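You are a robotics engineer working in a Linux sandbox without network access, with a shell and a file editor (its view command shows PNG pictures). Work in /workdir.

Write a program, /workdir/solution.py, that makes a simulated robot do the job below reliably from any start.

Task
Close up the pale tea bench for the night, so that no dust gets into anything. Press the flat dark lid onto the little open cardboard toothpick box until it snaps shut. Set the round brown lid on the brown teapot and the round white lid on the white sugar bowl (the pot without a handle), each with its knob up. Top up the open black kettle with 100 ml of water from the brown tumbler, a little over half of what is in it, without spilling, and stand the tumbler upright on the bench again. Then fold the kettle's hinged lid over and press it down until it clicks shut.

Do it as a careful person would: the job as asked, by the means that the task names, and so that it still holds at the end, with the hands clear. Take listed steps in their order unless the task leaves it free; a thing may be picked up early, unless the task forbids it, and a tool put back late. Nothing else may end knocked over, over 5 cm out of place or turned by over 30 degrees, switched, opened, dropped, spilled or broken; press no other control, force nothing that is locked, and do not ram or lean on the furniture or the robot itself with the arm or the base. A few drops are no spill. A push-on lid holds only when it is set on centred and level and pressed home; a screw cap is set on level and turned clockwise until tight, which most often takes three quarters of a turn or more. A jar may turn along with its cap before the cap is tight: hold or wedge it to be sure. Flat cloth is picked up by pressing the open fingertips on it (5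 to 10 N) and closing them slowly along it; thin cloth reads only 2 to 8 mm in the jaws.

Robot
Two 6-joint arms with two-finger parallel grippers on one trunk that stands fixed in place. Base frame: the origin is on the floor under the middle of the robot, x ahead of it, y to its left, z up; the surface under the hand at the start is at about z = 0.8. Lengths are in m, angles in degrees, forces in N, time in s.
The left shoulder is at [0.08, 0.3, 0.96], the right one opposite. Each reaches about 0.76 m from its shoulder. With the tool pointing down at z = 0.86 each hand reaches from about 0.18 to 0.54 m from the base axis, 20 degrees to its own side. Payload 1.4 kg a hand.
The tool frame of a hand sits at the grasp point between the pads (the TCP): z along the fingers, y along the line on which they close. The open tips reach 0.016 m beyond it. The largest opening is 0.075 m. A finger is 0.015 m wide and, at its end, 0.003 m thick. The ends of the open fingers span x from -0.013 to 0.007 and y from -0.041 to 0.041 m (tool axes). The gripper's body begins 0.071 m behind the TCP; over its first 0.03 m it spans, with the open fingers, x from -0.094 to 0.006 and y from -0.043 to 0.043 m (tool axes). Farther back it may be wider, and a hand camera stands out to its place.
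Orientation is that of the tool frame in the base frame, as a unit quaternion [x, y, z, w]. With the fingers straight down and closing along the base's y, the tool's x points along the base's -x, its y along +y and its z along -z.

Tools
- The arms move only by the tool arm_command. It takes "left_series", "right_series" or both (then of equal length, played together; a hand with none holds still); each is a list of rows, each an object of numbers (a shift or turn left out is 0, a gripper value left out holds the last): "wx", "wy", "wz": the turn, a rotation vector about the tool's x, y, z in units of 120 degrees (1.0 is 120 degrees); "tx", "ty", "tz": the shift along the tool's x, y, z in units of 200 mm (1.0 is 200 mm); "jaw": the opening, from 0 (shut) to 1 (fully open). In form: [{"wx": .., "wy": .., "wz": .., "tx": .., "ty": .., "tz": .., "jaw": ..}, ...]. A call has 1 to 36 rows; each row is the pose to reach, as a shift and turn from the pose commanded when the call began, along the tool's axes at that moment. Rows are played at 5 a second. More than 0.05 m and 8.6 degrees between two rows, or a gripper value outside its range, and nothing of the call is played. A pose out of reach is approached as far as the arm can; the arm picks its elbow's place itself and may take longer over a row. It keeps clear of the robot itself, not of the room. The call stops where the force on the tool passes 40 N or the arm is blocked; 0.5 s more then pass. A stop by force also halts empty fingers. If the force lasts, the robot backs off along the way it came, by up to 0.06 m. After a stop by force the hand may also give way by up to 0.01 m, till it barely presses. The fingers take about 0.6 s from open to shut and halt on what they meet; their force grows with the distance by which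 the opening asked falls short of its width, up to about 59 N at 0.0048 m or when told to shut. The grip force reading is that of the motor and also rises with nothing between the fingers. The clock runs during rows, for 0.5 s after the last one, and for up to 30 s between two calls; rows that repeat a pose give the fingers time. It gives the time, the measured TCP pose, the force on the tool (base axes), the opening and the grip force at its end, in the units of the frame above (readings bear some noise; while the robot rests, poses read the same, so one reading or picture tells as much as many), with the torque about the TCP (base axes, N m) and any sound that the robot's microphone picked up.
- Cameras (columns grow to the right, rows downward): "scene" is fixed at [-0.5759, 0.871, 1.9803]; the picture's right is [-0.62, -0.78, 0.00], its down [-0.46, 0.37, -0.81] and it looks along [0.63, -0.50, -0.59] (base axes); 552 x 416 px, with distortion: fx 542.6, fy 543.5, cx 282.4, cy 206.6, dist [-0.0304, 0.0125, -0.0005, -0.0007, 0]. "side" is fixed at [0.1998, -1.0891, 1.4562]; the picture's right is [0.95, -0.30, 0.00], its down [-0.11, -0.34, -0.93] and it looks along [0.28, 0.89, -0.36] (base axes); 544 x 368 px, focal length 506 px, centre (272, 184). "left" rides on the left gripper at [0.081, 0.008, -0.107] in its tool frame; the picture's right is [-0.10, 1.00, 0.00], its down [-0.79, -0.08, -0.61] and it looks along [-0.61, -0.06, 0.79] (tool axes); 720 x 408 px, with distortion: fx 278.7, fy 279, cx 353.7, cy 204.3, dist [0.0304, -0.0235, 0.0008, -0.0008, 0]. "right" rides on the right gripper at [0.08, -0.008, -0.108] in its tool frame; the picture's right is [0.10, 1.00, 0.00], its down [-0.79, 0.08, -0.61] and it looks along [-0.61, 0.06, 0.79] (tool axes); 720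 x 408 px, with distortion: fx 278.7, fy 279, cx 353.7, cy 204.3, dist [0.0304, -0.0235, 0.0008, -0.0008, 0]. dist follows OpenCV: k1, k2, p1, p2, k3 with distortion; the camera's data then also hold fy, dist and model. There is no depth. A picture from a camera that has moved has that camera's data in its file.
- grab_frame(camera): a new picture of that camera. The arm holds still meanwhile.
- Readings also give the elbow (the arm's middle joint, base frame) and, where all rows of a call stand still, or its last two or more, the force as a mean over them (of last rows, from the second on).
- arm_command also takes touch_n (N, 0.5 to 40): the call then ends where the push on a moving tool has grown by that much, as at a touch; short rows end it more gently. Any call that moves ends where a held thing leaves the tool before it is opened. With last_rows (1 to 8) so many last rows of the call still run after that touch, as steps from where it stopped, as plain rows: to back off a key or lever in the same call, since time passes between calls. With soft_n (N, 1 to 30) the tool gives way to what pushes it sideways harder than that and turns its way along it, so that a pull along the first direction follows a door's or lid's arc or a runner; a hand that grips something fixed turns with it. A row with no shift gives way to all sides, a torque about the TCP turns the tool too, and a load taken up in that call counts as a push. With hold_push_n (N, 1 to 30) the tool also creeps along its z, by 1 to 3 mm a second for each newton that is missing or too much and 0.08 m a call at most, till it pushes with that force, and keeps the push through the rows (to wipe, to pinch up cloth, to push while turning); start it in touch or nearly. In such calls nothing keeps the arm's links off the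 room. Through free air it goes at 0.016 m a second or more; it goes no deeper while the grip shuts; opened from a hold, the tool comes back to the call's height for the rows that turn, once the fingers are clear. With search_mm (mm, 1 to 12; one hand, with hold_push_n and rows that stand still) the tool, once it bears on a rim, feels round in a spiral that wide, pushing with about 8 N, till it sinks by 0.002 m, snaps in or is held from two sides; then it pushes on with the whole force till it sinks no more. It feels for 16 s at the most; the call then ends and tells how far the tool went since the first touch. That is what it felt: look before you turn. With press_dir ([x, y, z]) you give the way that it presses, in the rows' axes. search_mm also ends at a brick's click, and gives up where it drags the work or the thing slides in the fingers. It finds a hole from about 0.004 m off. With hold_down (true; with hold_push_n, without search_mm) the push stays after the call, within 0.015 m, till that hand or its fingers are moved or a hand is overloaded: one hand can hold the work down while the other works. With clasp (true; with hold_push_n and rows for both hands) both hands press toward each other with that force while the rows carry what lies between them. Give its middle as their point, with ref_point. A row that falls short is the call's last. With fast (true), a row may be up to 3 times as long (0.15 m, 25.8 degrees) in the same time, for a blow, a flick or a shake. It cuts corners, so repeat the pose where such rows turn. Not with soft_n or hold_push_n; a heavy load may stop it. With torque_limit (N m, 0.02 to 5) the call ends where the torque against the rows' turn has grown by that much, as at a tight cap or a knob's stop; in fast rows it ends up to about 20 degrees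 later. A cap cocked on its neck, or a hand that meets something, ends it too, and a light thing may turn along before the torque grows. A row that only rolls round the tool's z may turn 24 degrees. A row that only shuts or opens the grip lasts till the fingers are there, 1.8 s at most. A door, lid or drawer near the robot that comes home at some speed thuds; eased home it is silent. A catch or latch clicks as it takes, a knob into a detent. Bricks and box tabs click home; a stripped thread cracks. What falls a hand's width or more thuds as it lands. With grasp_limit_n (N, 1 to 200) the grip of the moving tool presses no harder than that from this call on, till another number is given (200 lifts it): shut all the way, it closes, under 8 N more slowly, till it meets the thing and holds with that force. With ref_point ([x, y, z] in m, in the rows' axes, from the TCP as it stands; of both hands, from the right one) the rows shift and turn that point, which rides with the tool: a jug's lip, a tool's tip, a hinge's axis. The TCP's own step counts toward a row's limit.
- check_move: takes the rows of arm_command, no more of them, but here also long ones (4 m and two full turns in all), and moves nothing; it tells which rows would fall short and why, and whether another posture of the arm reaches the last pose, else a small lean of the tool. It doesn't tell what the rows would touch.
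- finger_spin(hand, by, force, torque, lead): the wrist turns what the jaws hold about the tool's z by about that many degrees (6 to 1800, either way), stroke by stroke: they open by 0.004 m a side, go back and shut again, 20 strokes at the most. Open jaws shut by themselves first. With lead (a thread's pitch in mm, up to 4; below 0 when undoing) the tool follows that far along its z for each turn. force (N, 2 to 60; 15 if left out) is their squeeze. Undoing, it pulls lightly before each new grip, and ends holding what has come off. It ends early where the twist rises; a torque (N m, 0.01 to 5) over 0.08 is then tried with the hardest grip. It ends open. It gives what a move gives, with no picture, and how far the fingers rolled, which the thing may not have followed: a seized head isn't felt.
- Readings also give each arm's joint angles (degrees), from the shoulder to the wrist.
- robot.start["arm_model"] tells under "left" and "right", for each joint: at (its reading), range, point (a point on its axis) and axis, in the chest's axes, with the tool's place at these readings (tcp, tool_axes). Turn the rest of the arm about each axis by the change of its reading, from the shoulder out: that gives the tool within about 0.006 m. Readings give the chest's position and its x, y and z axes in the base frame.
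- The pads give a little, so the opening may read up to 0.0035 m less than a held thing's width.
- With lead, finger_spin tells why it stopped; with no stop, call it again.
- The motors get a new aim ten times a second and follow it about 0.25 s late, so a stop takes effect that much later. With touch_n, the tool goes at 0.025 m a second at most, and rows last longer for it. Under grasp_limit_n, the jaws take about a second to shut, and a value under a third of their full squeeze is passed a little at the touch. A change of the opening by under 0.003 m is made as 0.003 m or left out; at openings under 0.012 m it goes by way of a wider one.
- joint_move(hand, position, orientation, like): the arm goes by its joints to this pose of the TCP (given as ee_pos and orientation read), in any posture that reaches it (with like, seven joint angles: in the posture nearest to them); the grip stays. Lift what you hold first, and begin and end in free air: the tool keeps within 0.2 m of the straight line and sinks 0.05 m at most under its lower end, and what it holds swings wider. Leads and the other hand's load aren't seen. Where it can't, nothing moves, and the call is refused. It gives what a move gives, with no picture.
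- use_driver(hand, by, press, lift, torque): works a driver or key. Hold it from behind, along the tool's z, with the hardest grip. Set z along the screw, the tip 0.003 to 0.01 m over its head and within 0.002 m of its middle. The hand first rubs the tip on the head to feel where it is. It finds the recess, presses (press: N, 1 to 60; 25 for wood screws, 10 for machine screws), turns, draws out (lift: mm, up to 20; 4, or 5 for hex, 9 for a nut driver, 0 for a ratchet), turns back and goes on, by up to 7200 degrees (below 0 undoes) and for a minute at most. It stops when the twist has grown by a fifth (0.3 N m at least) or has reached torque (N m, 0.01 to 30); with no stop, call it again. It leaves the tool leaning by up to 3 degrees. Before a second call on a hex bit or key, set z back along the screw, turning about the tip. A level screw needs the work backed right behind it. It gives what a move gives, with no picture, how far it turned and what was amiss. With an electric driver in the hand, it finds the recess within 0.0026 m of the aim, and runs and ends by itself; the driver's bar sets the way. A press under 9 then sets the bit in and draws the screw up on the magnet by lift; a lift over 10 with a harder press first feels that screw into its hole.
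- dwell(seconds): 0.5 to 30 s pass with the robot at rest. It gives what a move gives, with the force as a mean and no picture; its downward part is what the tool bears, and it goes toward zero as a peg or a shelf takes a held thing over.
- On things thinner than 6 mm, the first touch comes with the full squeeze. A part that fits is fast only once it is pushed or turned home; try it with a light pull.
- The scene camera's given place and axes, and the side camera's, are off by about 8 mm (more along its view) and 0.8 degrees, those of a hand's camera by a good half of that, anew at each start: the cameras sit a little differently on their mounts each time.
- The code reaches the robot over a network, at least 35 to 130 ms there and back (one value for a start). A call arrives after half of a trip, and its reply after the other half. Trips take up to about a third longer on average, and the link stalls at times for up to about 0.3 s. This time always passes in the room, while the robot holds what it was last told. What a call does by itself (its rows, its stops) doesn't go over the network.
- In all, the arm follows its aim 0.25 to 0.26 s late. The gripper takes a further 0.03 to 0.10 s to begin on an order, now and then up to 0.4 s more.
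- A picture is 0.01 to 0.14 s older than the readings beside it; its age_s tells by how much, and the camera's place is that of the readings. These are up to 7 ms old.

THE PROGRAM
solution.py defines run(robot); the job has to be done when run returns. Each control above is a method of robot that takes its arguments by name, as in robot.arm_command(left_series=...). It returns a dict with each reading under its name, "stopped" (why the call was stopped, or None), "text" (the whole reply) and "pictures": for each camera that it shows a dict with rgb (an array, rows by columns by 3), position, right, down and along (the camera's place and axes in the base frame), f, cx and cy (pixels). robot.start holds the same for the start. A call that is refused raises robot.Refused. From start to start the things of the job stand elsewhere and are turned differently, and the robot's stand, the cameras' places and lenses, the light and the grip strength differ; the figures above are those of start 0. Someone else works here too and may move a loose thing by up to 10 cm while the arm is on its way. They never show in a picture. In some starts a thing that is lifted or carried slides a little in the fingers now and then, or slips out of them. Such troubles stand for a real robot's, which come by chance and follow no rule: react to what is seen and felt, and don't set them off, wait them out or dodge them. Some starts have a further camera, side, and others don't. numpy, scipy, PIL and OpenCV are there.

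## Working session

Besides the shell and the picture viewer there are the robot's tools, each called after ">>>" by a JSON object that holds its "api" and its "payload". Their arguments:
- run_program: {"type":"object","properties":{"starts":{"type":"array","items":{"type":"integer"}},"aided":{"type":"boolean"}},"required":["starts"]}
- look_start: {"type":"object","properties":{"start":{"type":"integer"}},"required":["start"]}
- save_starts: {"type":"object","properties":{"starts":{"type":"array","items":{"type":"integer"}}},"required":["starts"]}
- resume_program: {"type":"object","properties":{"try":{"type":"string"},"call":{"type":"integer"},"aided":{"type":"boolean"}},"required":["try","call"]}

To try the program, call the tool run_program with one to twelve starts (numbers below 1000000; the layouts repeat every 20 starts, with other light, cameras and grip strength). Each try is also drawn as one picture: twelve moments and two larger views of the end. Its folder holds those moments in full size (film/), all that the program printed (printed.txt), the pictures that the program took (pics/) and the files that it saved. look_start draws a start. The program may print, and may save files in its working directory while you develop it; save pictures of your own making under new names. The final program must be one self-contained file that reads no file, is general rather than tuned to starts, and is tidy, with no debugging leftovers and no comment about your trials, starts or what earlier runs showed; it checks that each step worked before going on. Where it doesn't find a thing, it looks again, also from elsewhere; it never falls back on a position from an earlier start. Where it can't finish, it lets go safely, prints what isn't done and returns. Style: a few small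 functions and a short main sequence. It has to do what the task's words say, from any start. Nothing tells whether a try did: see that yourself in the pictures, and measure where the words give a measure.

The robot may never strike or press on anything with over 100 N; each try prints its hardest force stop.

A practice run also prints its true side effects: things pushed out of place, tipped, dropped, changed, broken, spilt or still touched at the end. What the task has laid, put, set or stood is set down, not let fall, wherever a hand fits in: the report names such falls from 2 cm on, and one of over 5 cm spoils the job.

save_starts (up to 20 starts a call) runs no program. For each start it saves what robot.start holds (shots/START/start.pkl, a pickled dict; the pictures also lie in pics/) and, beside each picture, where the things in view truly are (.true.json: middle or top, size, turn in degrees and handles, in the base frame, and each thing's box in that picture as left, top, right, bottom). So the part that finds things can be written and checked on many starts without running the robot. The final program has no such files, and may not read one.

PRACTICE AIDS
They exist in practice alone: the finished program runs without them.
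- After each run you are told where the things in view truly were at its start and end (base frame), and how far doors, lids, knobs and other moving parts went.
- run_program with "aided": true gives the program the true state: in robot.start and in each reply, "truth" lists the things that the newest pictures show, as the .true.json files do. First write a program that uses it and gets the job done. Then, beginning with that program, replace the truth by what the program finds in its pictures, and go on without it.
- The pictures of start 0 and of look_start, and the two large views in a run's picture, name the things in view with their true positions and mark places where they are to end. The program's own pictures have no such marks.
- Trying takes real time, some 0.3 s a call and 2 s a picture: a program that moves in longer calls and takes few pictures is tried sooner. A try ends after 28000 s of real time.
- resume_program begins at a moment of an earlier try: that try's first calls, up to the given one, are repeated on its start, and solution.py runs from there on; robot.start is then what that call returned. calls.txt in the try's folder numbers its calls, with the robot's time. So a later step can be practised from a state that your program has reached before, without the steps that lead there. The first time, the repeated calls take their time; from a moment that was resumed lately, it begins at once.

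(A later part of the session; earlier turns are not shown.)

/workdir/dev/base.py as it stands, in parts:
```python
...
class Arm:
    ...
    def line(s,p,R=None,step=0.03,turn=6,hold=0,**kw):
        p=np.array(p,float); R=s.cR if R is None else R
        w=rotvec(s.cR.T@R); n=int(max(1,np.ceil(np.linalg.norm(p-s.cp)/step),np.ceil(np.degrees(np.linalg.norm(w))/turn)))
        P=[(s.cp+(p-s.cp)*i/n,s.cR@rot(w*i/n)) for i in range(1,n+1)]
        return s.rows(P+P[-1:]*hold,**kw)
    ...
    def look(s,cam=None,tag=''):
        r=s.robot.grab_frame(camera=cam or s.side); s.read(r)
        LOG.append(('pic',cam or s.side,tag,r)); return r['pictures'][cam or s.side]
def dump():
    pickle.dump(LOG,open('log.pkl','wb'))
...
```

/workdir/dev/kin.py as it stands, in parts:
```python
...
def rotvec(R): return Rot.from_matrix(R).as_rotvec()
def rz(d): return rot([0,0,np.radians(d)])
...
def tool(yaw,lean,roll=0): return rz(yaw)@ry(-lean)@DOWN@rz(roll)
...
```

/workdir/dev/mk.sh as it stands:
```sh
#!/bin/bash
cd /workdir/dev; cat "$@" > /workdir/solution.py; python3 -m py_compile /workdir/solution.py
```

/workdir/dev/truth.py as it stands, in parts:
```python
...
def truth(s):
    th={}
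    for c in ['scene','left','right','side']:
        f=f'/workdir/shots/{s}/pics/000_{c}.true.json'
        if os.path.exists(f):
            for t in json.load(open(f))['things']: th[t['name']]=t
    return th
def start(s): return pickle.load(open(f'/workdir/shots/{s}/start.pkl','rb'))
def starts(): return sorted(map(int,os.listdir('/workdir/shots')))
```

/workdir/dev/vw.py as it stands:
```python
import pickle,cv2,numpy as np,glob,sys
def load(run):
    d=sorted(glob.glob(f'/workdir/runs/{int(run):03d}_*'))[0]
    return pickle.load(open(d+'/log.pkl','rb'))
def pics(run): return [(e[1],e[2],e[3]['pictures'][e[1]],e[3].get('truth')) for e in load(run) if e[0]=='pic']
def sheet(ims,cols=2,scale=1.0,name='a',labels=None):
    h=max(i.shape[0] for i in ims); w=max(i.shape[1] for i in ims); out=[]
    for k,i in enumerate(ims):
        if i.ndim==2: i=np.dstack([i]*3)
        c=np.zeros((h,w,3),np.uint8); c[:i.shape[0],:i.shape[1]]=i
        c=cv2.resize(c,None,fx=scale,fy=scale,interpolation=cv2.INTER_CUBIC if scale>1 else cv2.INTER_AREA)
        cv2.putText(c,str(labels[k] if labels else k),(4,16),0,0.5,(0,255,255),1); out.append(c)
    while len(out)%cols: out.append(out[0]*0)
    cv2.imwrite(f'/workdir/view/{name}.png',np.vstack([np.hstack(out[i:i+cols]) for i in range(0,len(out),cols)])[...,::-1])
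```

View /workdir/view/a.png

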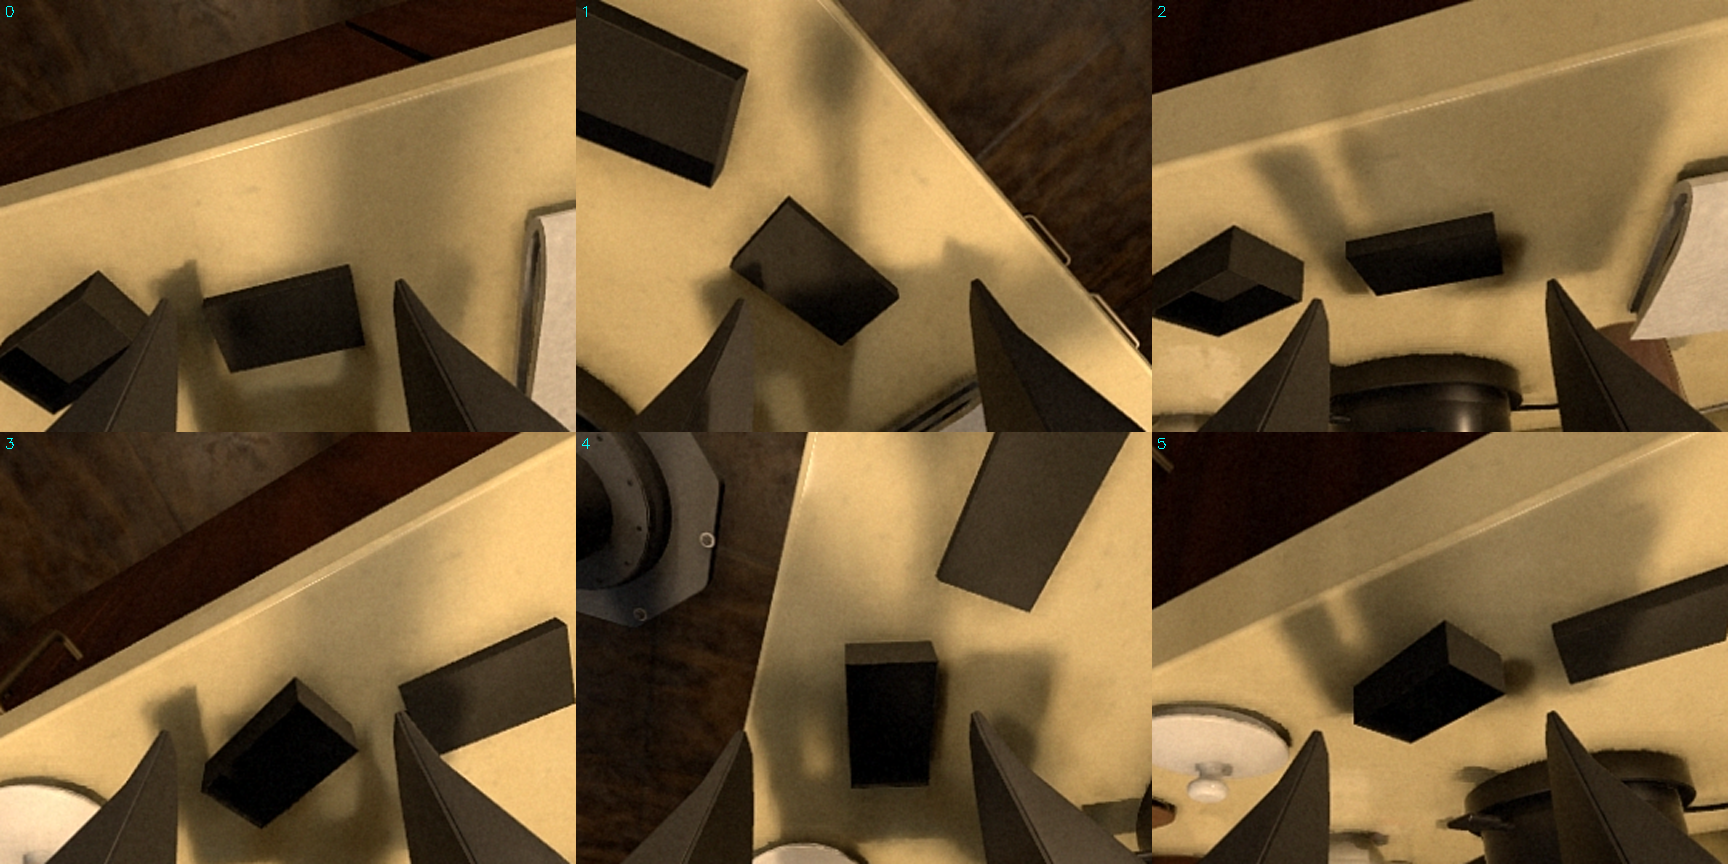

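View /workdir/view/b.png

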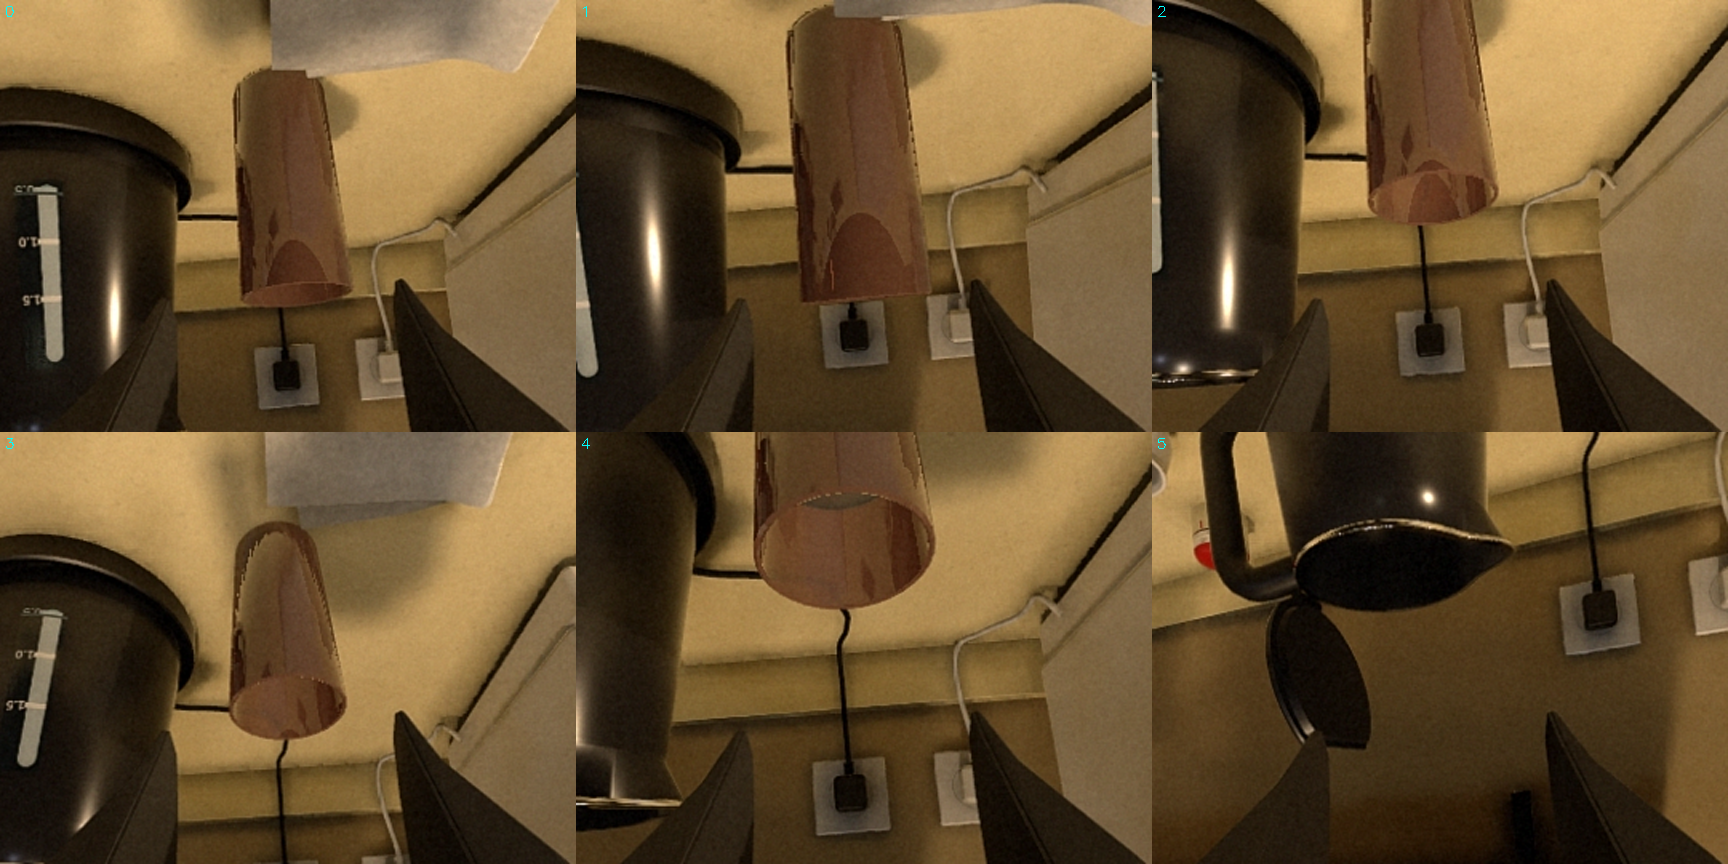

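View /workdir/view/c.png

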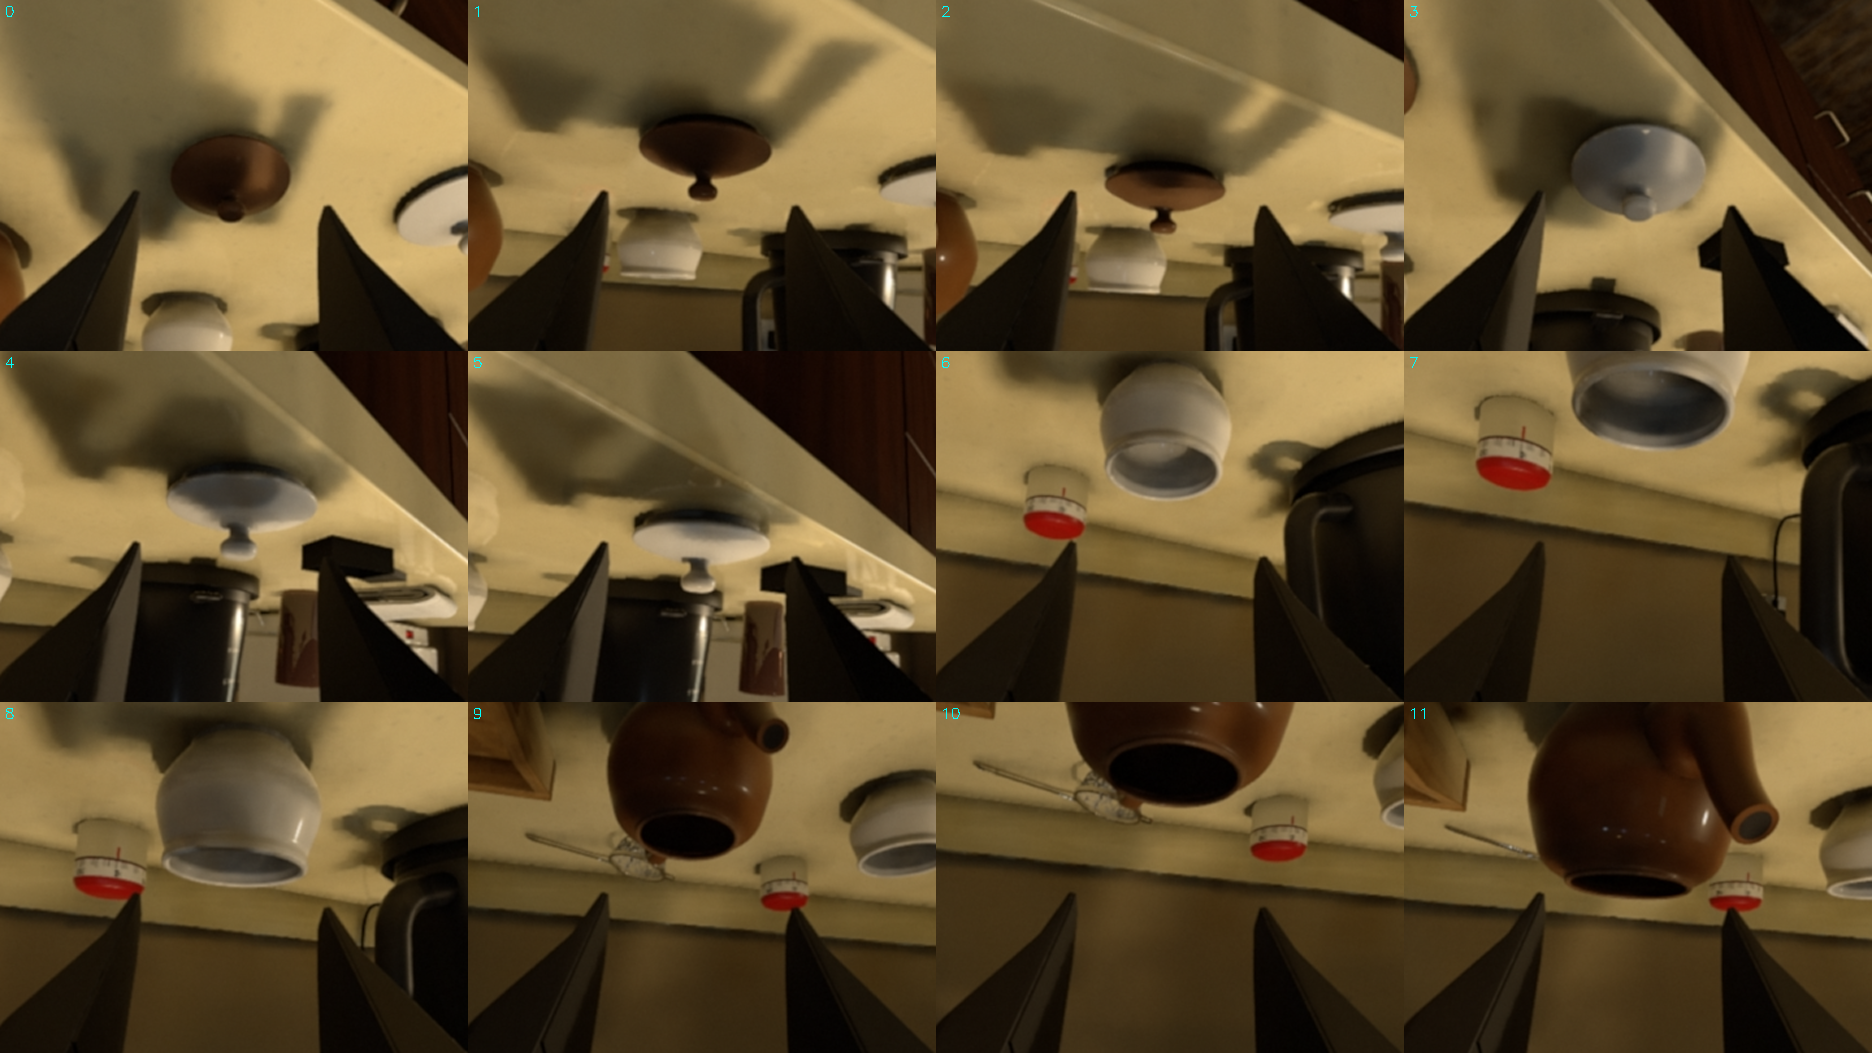

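```bash
cd /workdir/dev; cat > cam.py <<'E'
import numpy as np,cv2
from kin import *
class Cam:
    def __init__(s,pic):
        s.rgb=pic['rgb']; s.p=np.array(pic['position'],float)
        s.R=Rot.from_matrix(np.array([pic['right'],pic['down'],pic['along']]).T).as_matrix()
        s.K=np.array([[pic['f'],0,pic['cx']],[0,pic.get('fy',pic['f']),pic['cy']],[0,0,1]]); s.dist=np.array(pic.get('dist',np.zeros(5)),float)
    def proj(s,P,p=None,R=None):
        c=(np.asarray(P)-(s.p if p is None else p))@(s.R if R is None else R)
        x,y=c[...,0]/c[...,2],c[...,1]/c[...,2]; r2=x*x+y*y; k1,k2,p1,p2,k3=s.dist
        g=1+r2*(k1+r2*(k2+r2*k3))
        u=x*g+2*p1*x*y+p2*(r2+2*x*x); v=y*g+p1*(r2+2*y*y)+2*p2*x*y
        out=np.stack([s.K[0,0]*u+s.K[0,2],s.K[1,1]*v+s.K[1,2]],-1)
        out[(c[...,2]<0.01)|(r2>2.9)]=-1000
        return out
    def rays(s,uv):
        n=cv2.undistortPointsIter(np.asarray(uv,float).reshape(-1,1,2),s.K,s.dist,None,None,(3,50,1e-6)).reshape(-1,2)
        return np.c_[n,np.ones(len(n))]@s.R.T
def ring(c,r,z,n=60):
    a=np.linspace(0,2*np.pi,n); return np.c_[c[0]+r*np.cos(a),c[1]+r*np.sin(a),np.full(n,z)]
def cuboid_pts(t):
    h=np.array(t['size'])/2; out=[]
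    for ax in range(3):
        o=[i for i in range(3) if i!=ax]
        for a in(-1,1):
            for b in(-1,1):
                P=np.zeros((12,3));P[:,ax]=np.linspace(-1,1,12);P[:,o[0]]=a;P[:,o[1]]=b; out.append(P*h)
    return np.vstack(out)@rz(t['yaw']).T+t['centre']
def dots(im,uv,col,s=1,o=(0,0)):
    for u,v in uv:
        if abs(u)<900 and abs(v)<900: cv2.circle(im,(int(((u-o[0]+.5)*s-.5)*16),int(((v-o[1]+.5)*s-.5)*16)),10,col,-1,cv2.LINE_AA,4)
E
python3 - <<'E'
from vw import *; from cam import *; from truth import *
P=pics(3); T=truth(6); ims=[]
for i in (1,3,7,13,18,25):
    c=Cam(P[i][2]); im=c.rgb.copy()
    for n in('toothpick box lid','empty toothpick box'): dots(im,c.proj(cuboid_pts(T[n])),(0,255,0))
    for n,r,z in(('smoked tumbler',.033,.93),('sugar bowl',.039,.865),('sugar bowl lid',.039,.81),('teapot lid',.0345,.81),('kettle base',.085,.823)): dots(im,c.proj(ring(T[n]['centre'],r,z)),(0,255,0))
    dots(im,c.proj(np.c_[np.full(200,.43),np.linspace(-.5,.5,200),np.full(200,.8)]),(255,0,0))
    ims.append(im)
sheet(ims,2,1)
E
```

```text
(no output)
```

View /workdir/view/a.png

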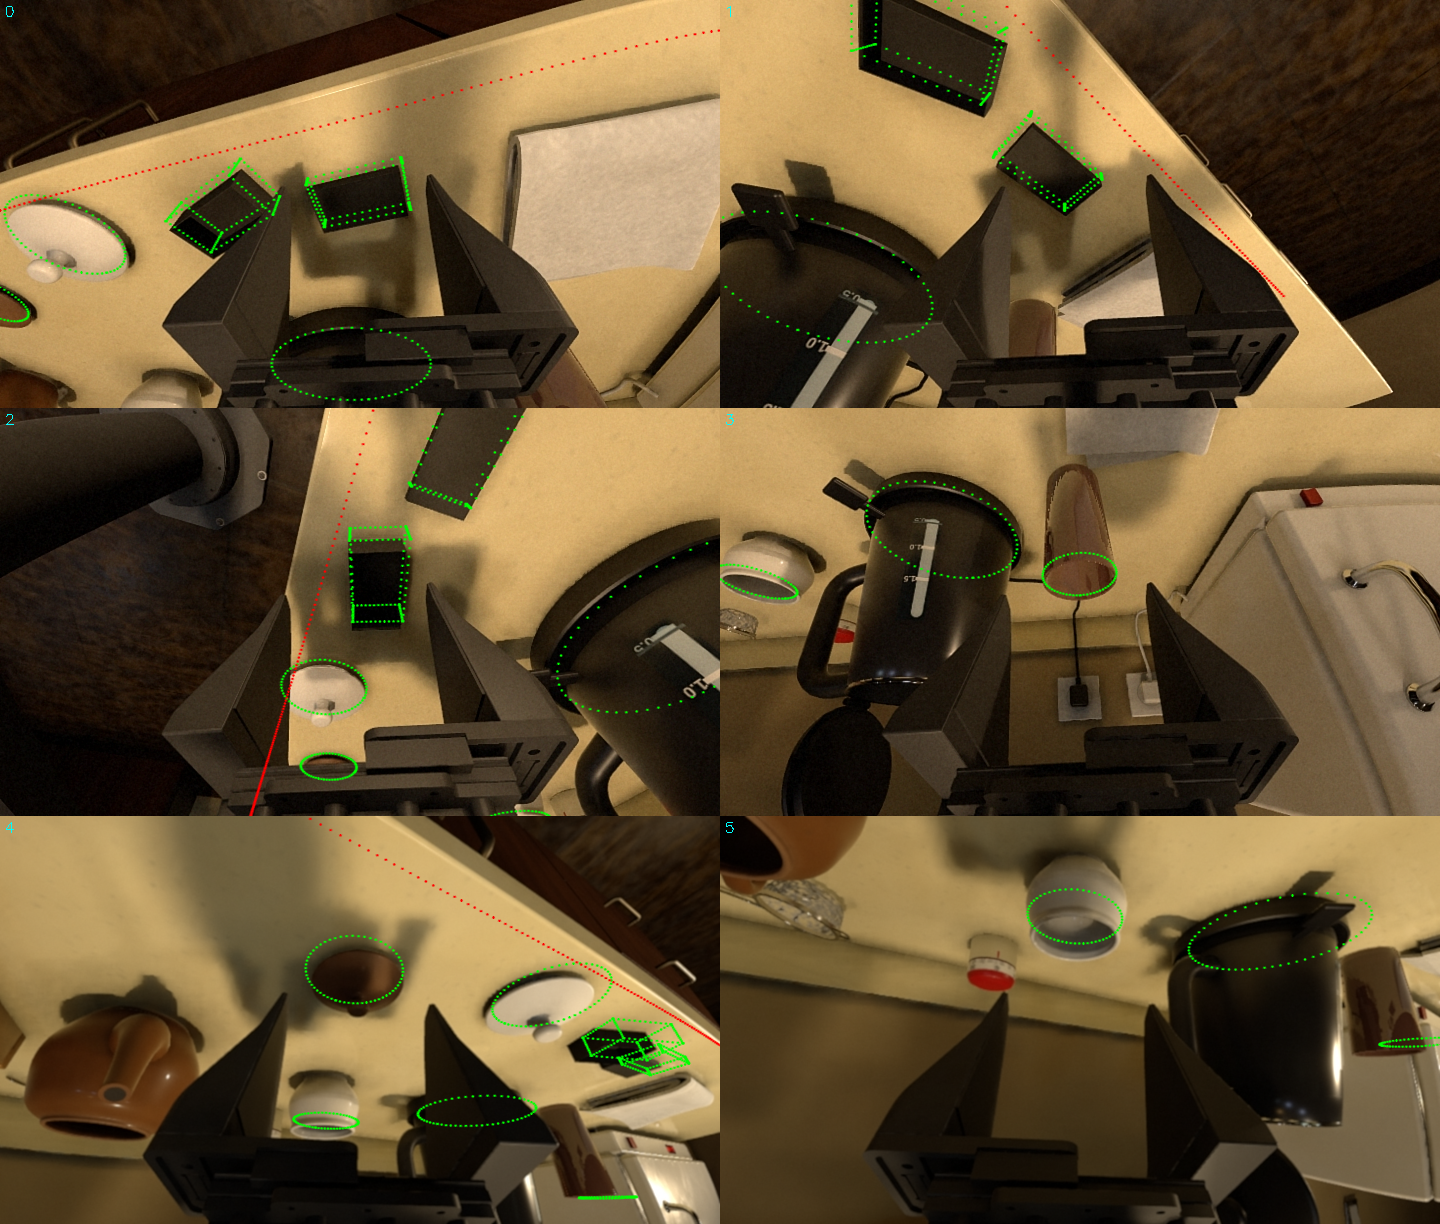

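```bash
cd /workdir/dev; python3 - <<'E'
from vw import *; from cam import *; from truth import *
P=pics(3)
def cr(i,u,v,w=150,h=110): 
    im=P[i][2]['rgb'][max(0,v-h//2):v+h//2,u-w//2:u+w//2][::-1,::-1]; return (255*(im/255.)**0.6).astype(np.uint8)
sheet([cr(20,356,180),cr(19,362,150),cr(23,360,185),cr(22,366,155),cr(27,363,110,150,140),cr(31,350,110,190,140)],3,3.2,'a')
P2=pics(2); ims=[]
for p in (P[21],P[13],P2[6]):
    f=cv2.GaussianBlur(p[2]['rgb'].astype(np.float32),(0,0),0.8); l=np.log(f+6)
    g=lambda a,lo,hi:np.clip((a-lo)/(hi-lo)*255,0,255).astype(np.uint8)
    ims+=[g(l[...,0]-l[...,1],-.1,.7),g(l[...,2]-l[...,1],-.8,.2),g(l[...,1],2,5.5)]
sheet(ims,3,0.8,'b')
E
```

```text
(no output)
```

View /workdir/view/a.png

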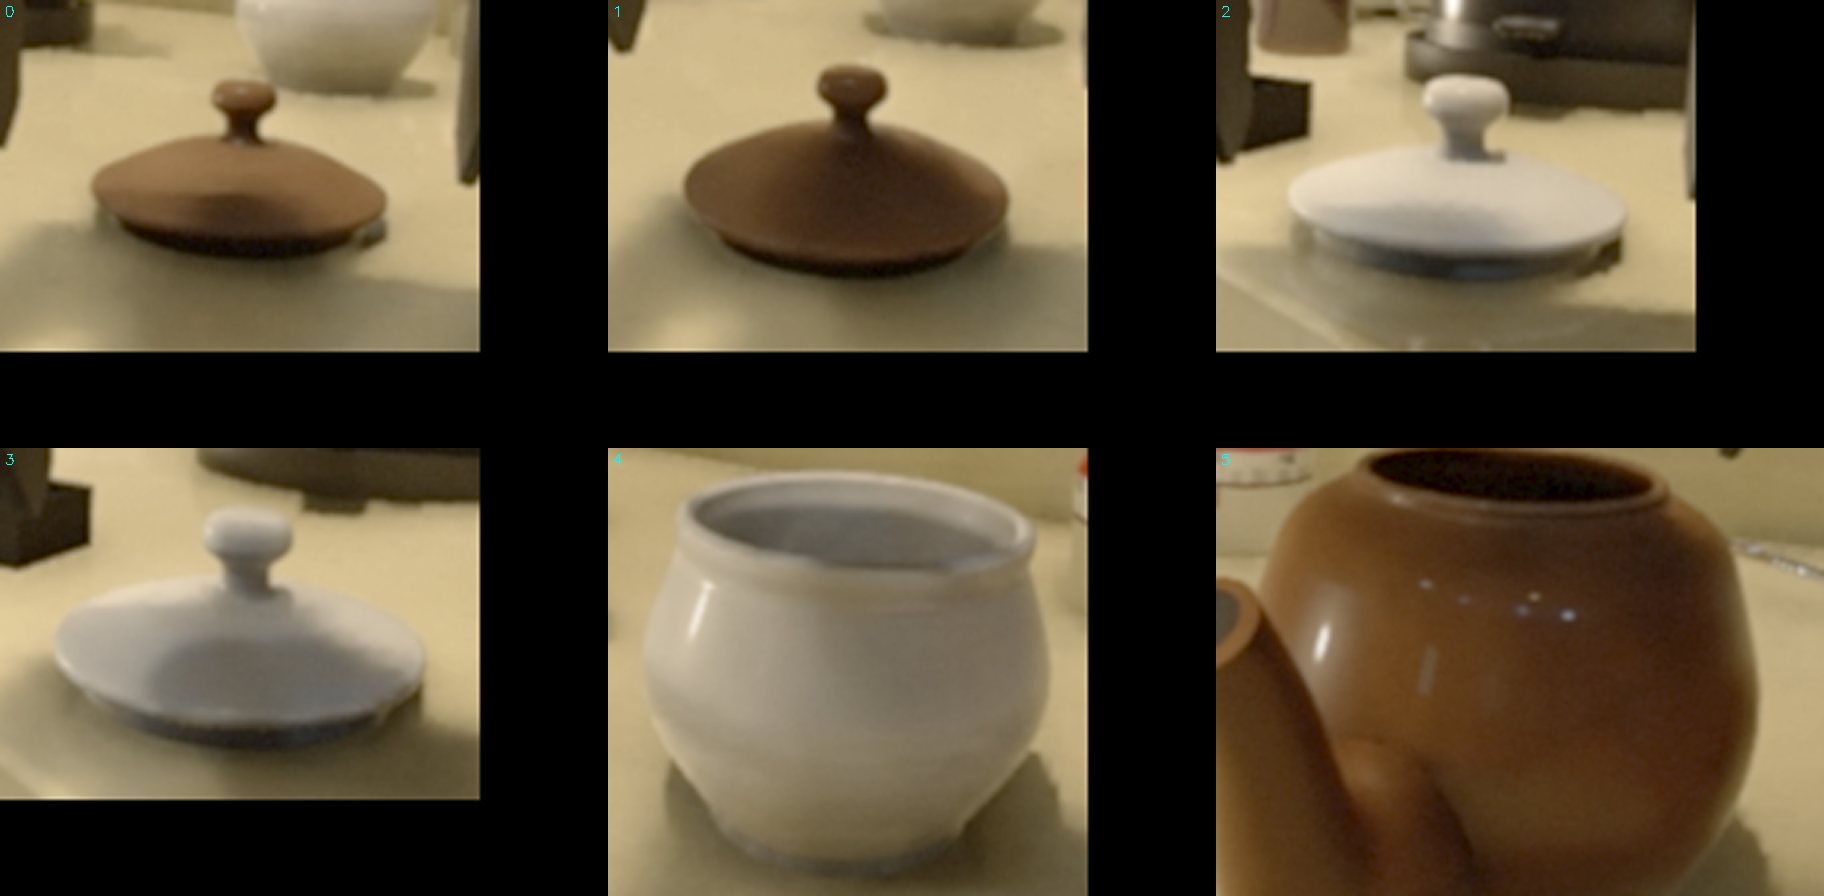

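View /workdir/view/b.png

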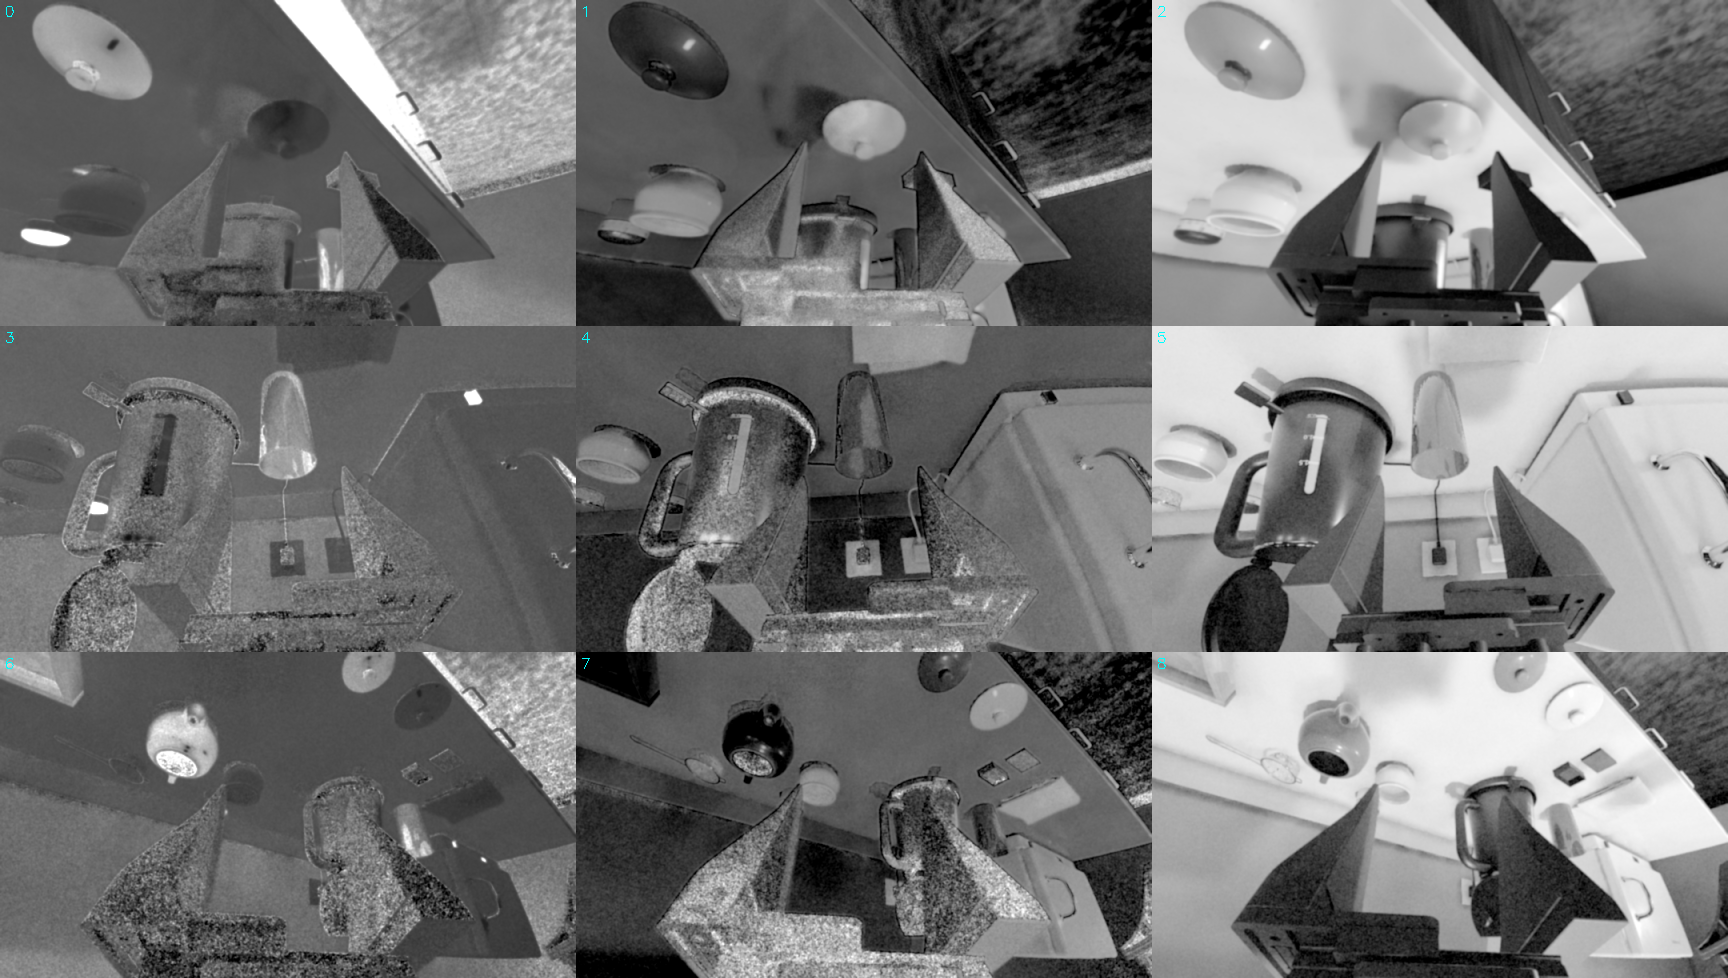

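```bash
cd /workdir/dev; cat > fit.py <<'E'
import numpy as np,cv2
from cam import *
from scipy.ndimage import map_coordinates
def lathe(*profile,n=40):
    a=np.arange(n)*2*np.pi/n
    return np.vstack([np.c_[r*np.cos(a),r*np.sin(a),np.full(n,z)] for r,z in profile])/1000
def block(x,y,z): return np.array([[a,b,c] for a in x for b in y for c in z])/1000
class View(Cam):
    def __init__(s,pic,hand=True):
        super().__init__(pic)
        f=cv2.GaussianBlur(s.rgb.astype(np.float32),(0,0),0.7)
        r,g,b=f[...,0],f[...,1],f[...,2]
        lr,lb=np.log((r+4)/(g+4)),np.log((b+4)/(g+4))
        bright=(g>0.55*np.percentile(g,97))&(r<250)
        yellow=bright&(lb<np.percentile(lb[bright],25)+0.08)
        kr,kb=np.exp(np.median(lr[yellow])),np.exp(np.median(lb[yellow])); s.lum=np.percentile(g[yellow],70)
        s.g=g; s.kr,s.kb=kr,kb
        s.feat={'dark':-g,'red':2.5*(r/kr-g),'white':2.5*(b/kb-g)}
        s.free=np.ones(g.shape,np.uint8)
    def at(s,img,uv): return cv2.remap(img,uv[...,0].astype(np.float32),uv[...,1].astype(np.float32),cv2.INTER_LINEAR,borderMode=cv2.BORDER_REPLICATE)
    def hull(s,P):
        c=(P-s.p)@s.R
        if c[:,2].min()<0.01: return None
        n=c[:,:2]/c[:,2:]
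        i=cv2.convexHull((n*1000).astype(np.float32),returnPoints=False).ravel()
        return P[i],n[i],c[i,2]
    def outline(s,parts,gap=3.0):
        H=[h for h in map(s.hull,parts) if h is not None]; out=[]
        for h in H:
            P,n,z=h; d=np.roll(n,-1,0)-n; l=np.linalg.norm(d,axis=1)+1e-12; cum=np.r_[0,np.cumsum(l)]
            t=np.arange(0.5,cum[-1]*s.K[0,0]/gap)*gap/s.K[0,0]; t=t[t<cum[-1]]
            i=np.searchsorted(cum,t)-1; j=(i+1)%len(P); a=(t-cum[i])/l[i]
            m=n[i]+d[i]*a[:,None]; a=a*z[i]/(a*z[i]+(1-a)*z[j])
            X=P[i]+(P[j]-P[i])*a[:,None]; N=np.c_[d[i,1],-d[i,0]]/l[i,None]
            keep=np.ones(len(X),bool)
            for o in H:
                if o is not h: keep&=inside(o[1],m+N*1.5/s.K[0,0])<0
            out.append((X[keep],N[keep]))
        if not out: return np.zeros((0,3)),np.zeros((0,2))
        return np.vstack([o[0] for o in out]),np.vstack([o[1] for o in out])
    def usable(s,uv):
        h,w=s.free.shape; ok=(uv[:,0]>3)&(uv[:,0]<w-4)&(uv[:,1]>3)&(uv[:,1]<h-4)
        ok[ok]=s.free[uv[ok,1].round().astype(int),uv[ok,0].round().astype(int)]>0
        return ok
    def profile(s,uv,N,kind,reach):
        t=np.arange(-reach-1,reach+1.01,0.5); T=np.c_[-N[:,1],N[:,0]]
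        q=uv[:,None]+N[:,None]*t[None,:,None]
        f=sum(s.at(s.feat[kind],q+k*T[:,None]) for k in(-1,0,1))/3; g=s.at(s.g,q)
        return t[2:-2],f[:,:-4]-f[:,4:],(g[:,:-4]+g[:,4:])/2+0.1*s.lum
    def edges(s,uv,N,kind,reach):
        t,d,g=s.profile(uv,N,kind,reach)
        peak=(d[:,1:-1]>=d[:,:-2])&(d[:,1:-1]>d[:,2:])
        sc=np.where(peak,(d/g)[:,1:-1]*(1-0.4*(t[1:-1]/reach)**2),-1); k=sc.argmax(1)+1; i=np.arange(len(k))
        a,b,c=d[i,k-1],d[i,k],d[i,k+1]
        return t[k]+np.clip(0.25*(a-c)/np.minimum(a-2*b+c,-1e-6),-.5,.5),sc[i,k-1]
def inside(poly,m):
    d=np.roll(poly,-1,0)-poly; N=np.c_[d[:,1],-d[:,0]]/(np.linalg.norm(d,axis=1)[:,None]+1e-12)
    return ((poly*N).sum(1)-m@N.T).min(1)
E
cat > fing.py <<'E'
from fit import *; from vw import *; from truth import *
# fingertips in the start pictures
def tip(v,uv0):
    u0,v0=np.round(uv0).astype(int); g=v.g[v0-30:v0+30,u0-25:u0+25]
    return g
if __name__=='__main__':
    ims=[]
    for s in starts()[:12]:
        st=start(s)
        for side in('left','right'):
            v=View(st['pictures'][side]); p=np.array(st[side+'_ee_pos']); R=Rot.from_quat(st[side+'_orientation']).as_matrix()
            uv=v.proj(p+np.array([[x,y,0.016] for x in(-.013,0,.007) for y in(-.0375,.0375)])@R.T)
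            im=(255*(v.rgb/255.)**.6).astype(np.uint8); dots(im,uv,(0,255,0)); ims.append(im[120:220,240:480])
            if s==0: print(side,(v.p-p)@R,np.degrees(rotvec(R.T@v.R)),uv)
    sheet(ims,6,1.25)
E
python3 fing.py
```

```text
left [ 0.08092495  0.00839103 -0.10753935] [-28.36430079 -31.4273915   91.76731973] [[289.43206431 207.57603357]
 [423.58663624 197.19060228]
 [283.63889522 188.64978186]
 [424.95993609 177.1104792 ]
 [280.24706506 177.59872351]
 [425.77142552 165.35659421]]
right [ 0.08023917 -0.00654562 -0.10790802] [-30.47420235 -27.78863628  81.13100566] [[281.36533102 195.55916904]
 [415.8171364  206.08671334]
 [279.81281675 175.35239927]
 [421.46213238 187.05028788]
 [278.89389386 163.52245099]
 [424.7655959  175.93343886]]
```

View /workdir/view/a.png

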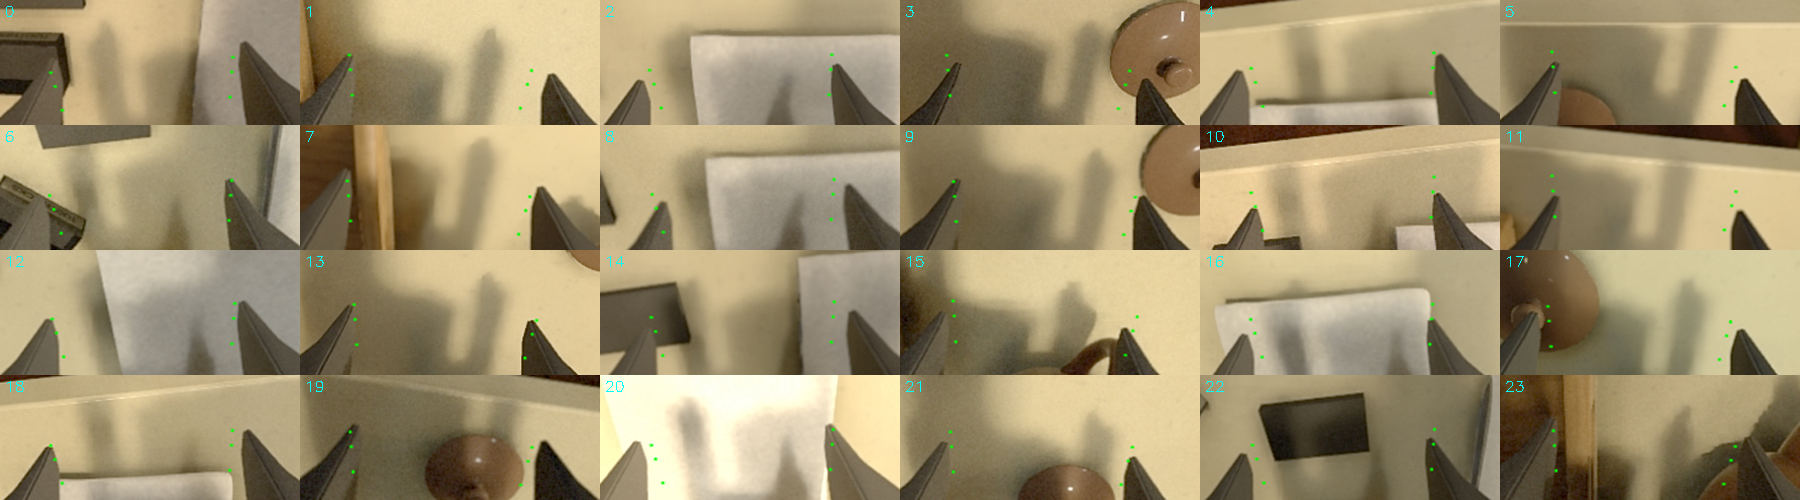

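```bash
cd /workdir/dev; cat > e3.py <<'E'
def run(robot):
    L=Arm(robot,'left'); R=Arm(robot,'right')
    try:
        L.line([0.30,0.3,0.98],tool(0,10)); R.line([0.30,-0.3,0.98],tool(0,10))
        for A,sg in((L,1),(R,-1)):
            A.line([0.40,sg*0.3,0.93],tool(0,0))
            for j in(1,0.6,0.3,0):
                A.line(A.cp,jaw=j,hold=3); A.look(tag='jaw%.1f'%j); print(A.w)
            A.line([0.30,sg*0.3,0.98],tool(0,10),jaw=1)
        L.line([0.30,0.3,1.08],tool(0,40)); L.line([0.33,0.17,1.06],tool(-75,52))
        R.line([0.33,-0.08,0.92],tool(0,0)); L.look(tag='side'); 
        R.line(R.cp,tool(0,0),jaw=0,hold=3); L.look(tag='sideshut')
        R.line(R.cp,tool(0,0,90),jaw=1); L.look(tag='front');
        R.line(R.cp,tool(0,0,-90),jaw=1); L.look(tag='back');
    finally: dump()
E
./mk.sh kin.py base.py e3.py
```

```text
(no output)
```

>>> {"api": "run_program", "payload": {"starts": [17]}}

```text
start 17: the program ran to its end; ended at 41 s after 32 calls; force stops 0; side effects: none; picture: runs/004_start17/film.png
truly, at the start (base frame, m): empty toothpick box middle [0.44, 0.13, 0.81], turned 91.0 degrees; teapot lid middle [0.455, -0.242, 0.816], turned 64.0 degrees; brown teapot middle [0.635, -0.225, 0.847], turned -157.0 degrees; sugar bowl lid middle [0.446, -0.023, 0.818], turned -161.0 degrees; sugar bowl middle [0.63, -0.02, 0.832], turned 90.0 degrees; smoked tumbler middle [0.63, 0.33, 0.865], turned 90.0 degrees; kettle middle [0.69, 0.137, 0.914], turned -90.0 degrees; tea bench top [0.63, -0.1, 0.8], turned 90.0 degrees; kettle lid middle [0.691, 0.115, 1.072], turned to 82.0 degrees (shut 0.0, open 82.0); toothpick box lid middle [0.48, 0.23, 0.804], turned 90.0 degrees; white guest towel middle [0.524, 0.39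, 0.812], its own corners [[0.578, 0.328, 0.803], [0.581, 0.333, 0.809], [0.603, 0.347, 0.807], [0.579, 0.326, 0.819]], 29% lying open; blue teacup middle [0.55, -0.5, 0.836], turned -140.0 degrees; kettle switch middle [0.593, 0.113, 0.838], turned to 0.0 degrees (shut 0.0, open 14.0); kettle base middle [0.69, 0.168, 0.811], turned -90.0 degrees; tea tray middle [0.59, -0.59, 0.825], turned 90.0 degrees; towel warmer switch middle [0.638, 0.59, 0.834], turned to -7.0 degrees (shut -7.0, open 7.0)
truly, at the end (base frame, m): empty toothpick box middle [0.44, 0.13, 0.81], turned 91.0 degrees; teapot lid middle [0.455, -0.242, 0.816], turned 64.0 degrees; brown teapot middle [0.635, -0.225, 0.847], turned -157.0 degrees; sugar bowl lid middle [0.446, -0.023, 0.818], turned -161.0 degrees; sugar bowl middle [0.63, -0.02, 0.832], turned 90.0 degrees; smoked tumbler middle [0.63, 0.33, 0.865], turned 90.0 degrees; kettle middle [0.69, 0.137, 0.914], turned -90.0 degrees; tea bench top [0.63, -0.1, 0.8], turned 90.0 degrees; kettle lid middle [0.691, 0.115, 1.072], turned to 82.0 degrees (shut 0.0, open 82.0); toothpick box lid middle [0.48, 0.23, 0.804], turned 90.0 degrees; kettle switch middle [0.593, 0.113, 0.838], turned to 0.0 degrees (shut 0.0, open 14.0); white guest towel middle [0.524, 0.39, 0.812], its own corners [[0.578, 0.328, 0.803], [0.581, 0.333, 0.809], [0.603, 0.347, 0.807], [0.579, 0.326, 0.819]], 29% lying open; kettle base middle [0.69, 0.168, 0.811], turned -90.0 degrees
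truly, parts that move: kettle lid turns from 0 (shut) to 82 (open) degrees: 82 at the start, 82 to 82 on the way, 82 at the end; kettle switch turns from 0 (shut) to 14 (open) degrees: 0 at the start, 0 to 0 on the way, 0 at the end; towel warmer switch turns from -7 (shut) to 7 (open) degrees: -7 at the start, -7 to -7 on the way, -7 at the end
0.075
0.045
0.0231
0.0
0.075
0.045
0.0231
0.0
```

```bash
cd /workdir/dev; python3 - <<'E'
from vw import *; from fit import *
import os
run=int(sorted(os.listdir('../runs'))[-1][:3]); print(run)
L=load(run); P=pics(run)
gam=lambda im:(255*(im/255.)**.5).astype(np.uint8)
sheet([gam(P[i][2]['rgb'])[110:,60:660] for i in(0,3,4,7)],2,1.5,'a')
ims=[]
for k,e in enumerate(L):
    if e[0]=='pic' and not e[2].startswith('jaw'):
        r=L[k-1][4]; v=View(e[3]['pictures']['left']); p=np.array(r['right_ee_pos']); R=Rot.from_quat(r['right_orientation']).as_matrix()
        im=gam(v.rgb); G=np.array([[x,0,z] for x in np.arange(-.1,.121,.02) for z in np.arange(-.24,.021,.02)])
        if e[2] in('front','back'): G=np.array([[-.044,y,z] for y in np.arange(-.1,.121,.02) for z in np.arange(-.24,.021,.02)])
        uv=v.proj(p+G@R.T); dots(im,uv,(0,255,0)); dots(im,v.proj(p[None]),(255,0,0)); ims.append(im[::-1,::-1][108:,180:520])
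sheet(ims,4,1.4,'b')
E
```

```text
4
```

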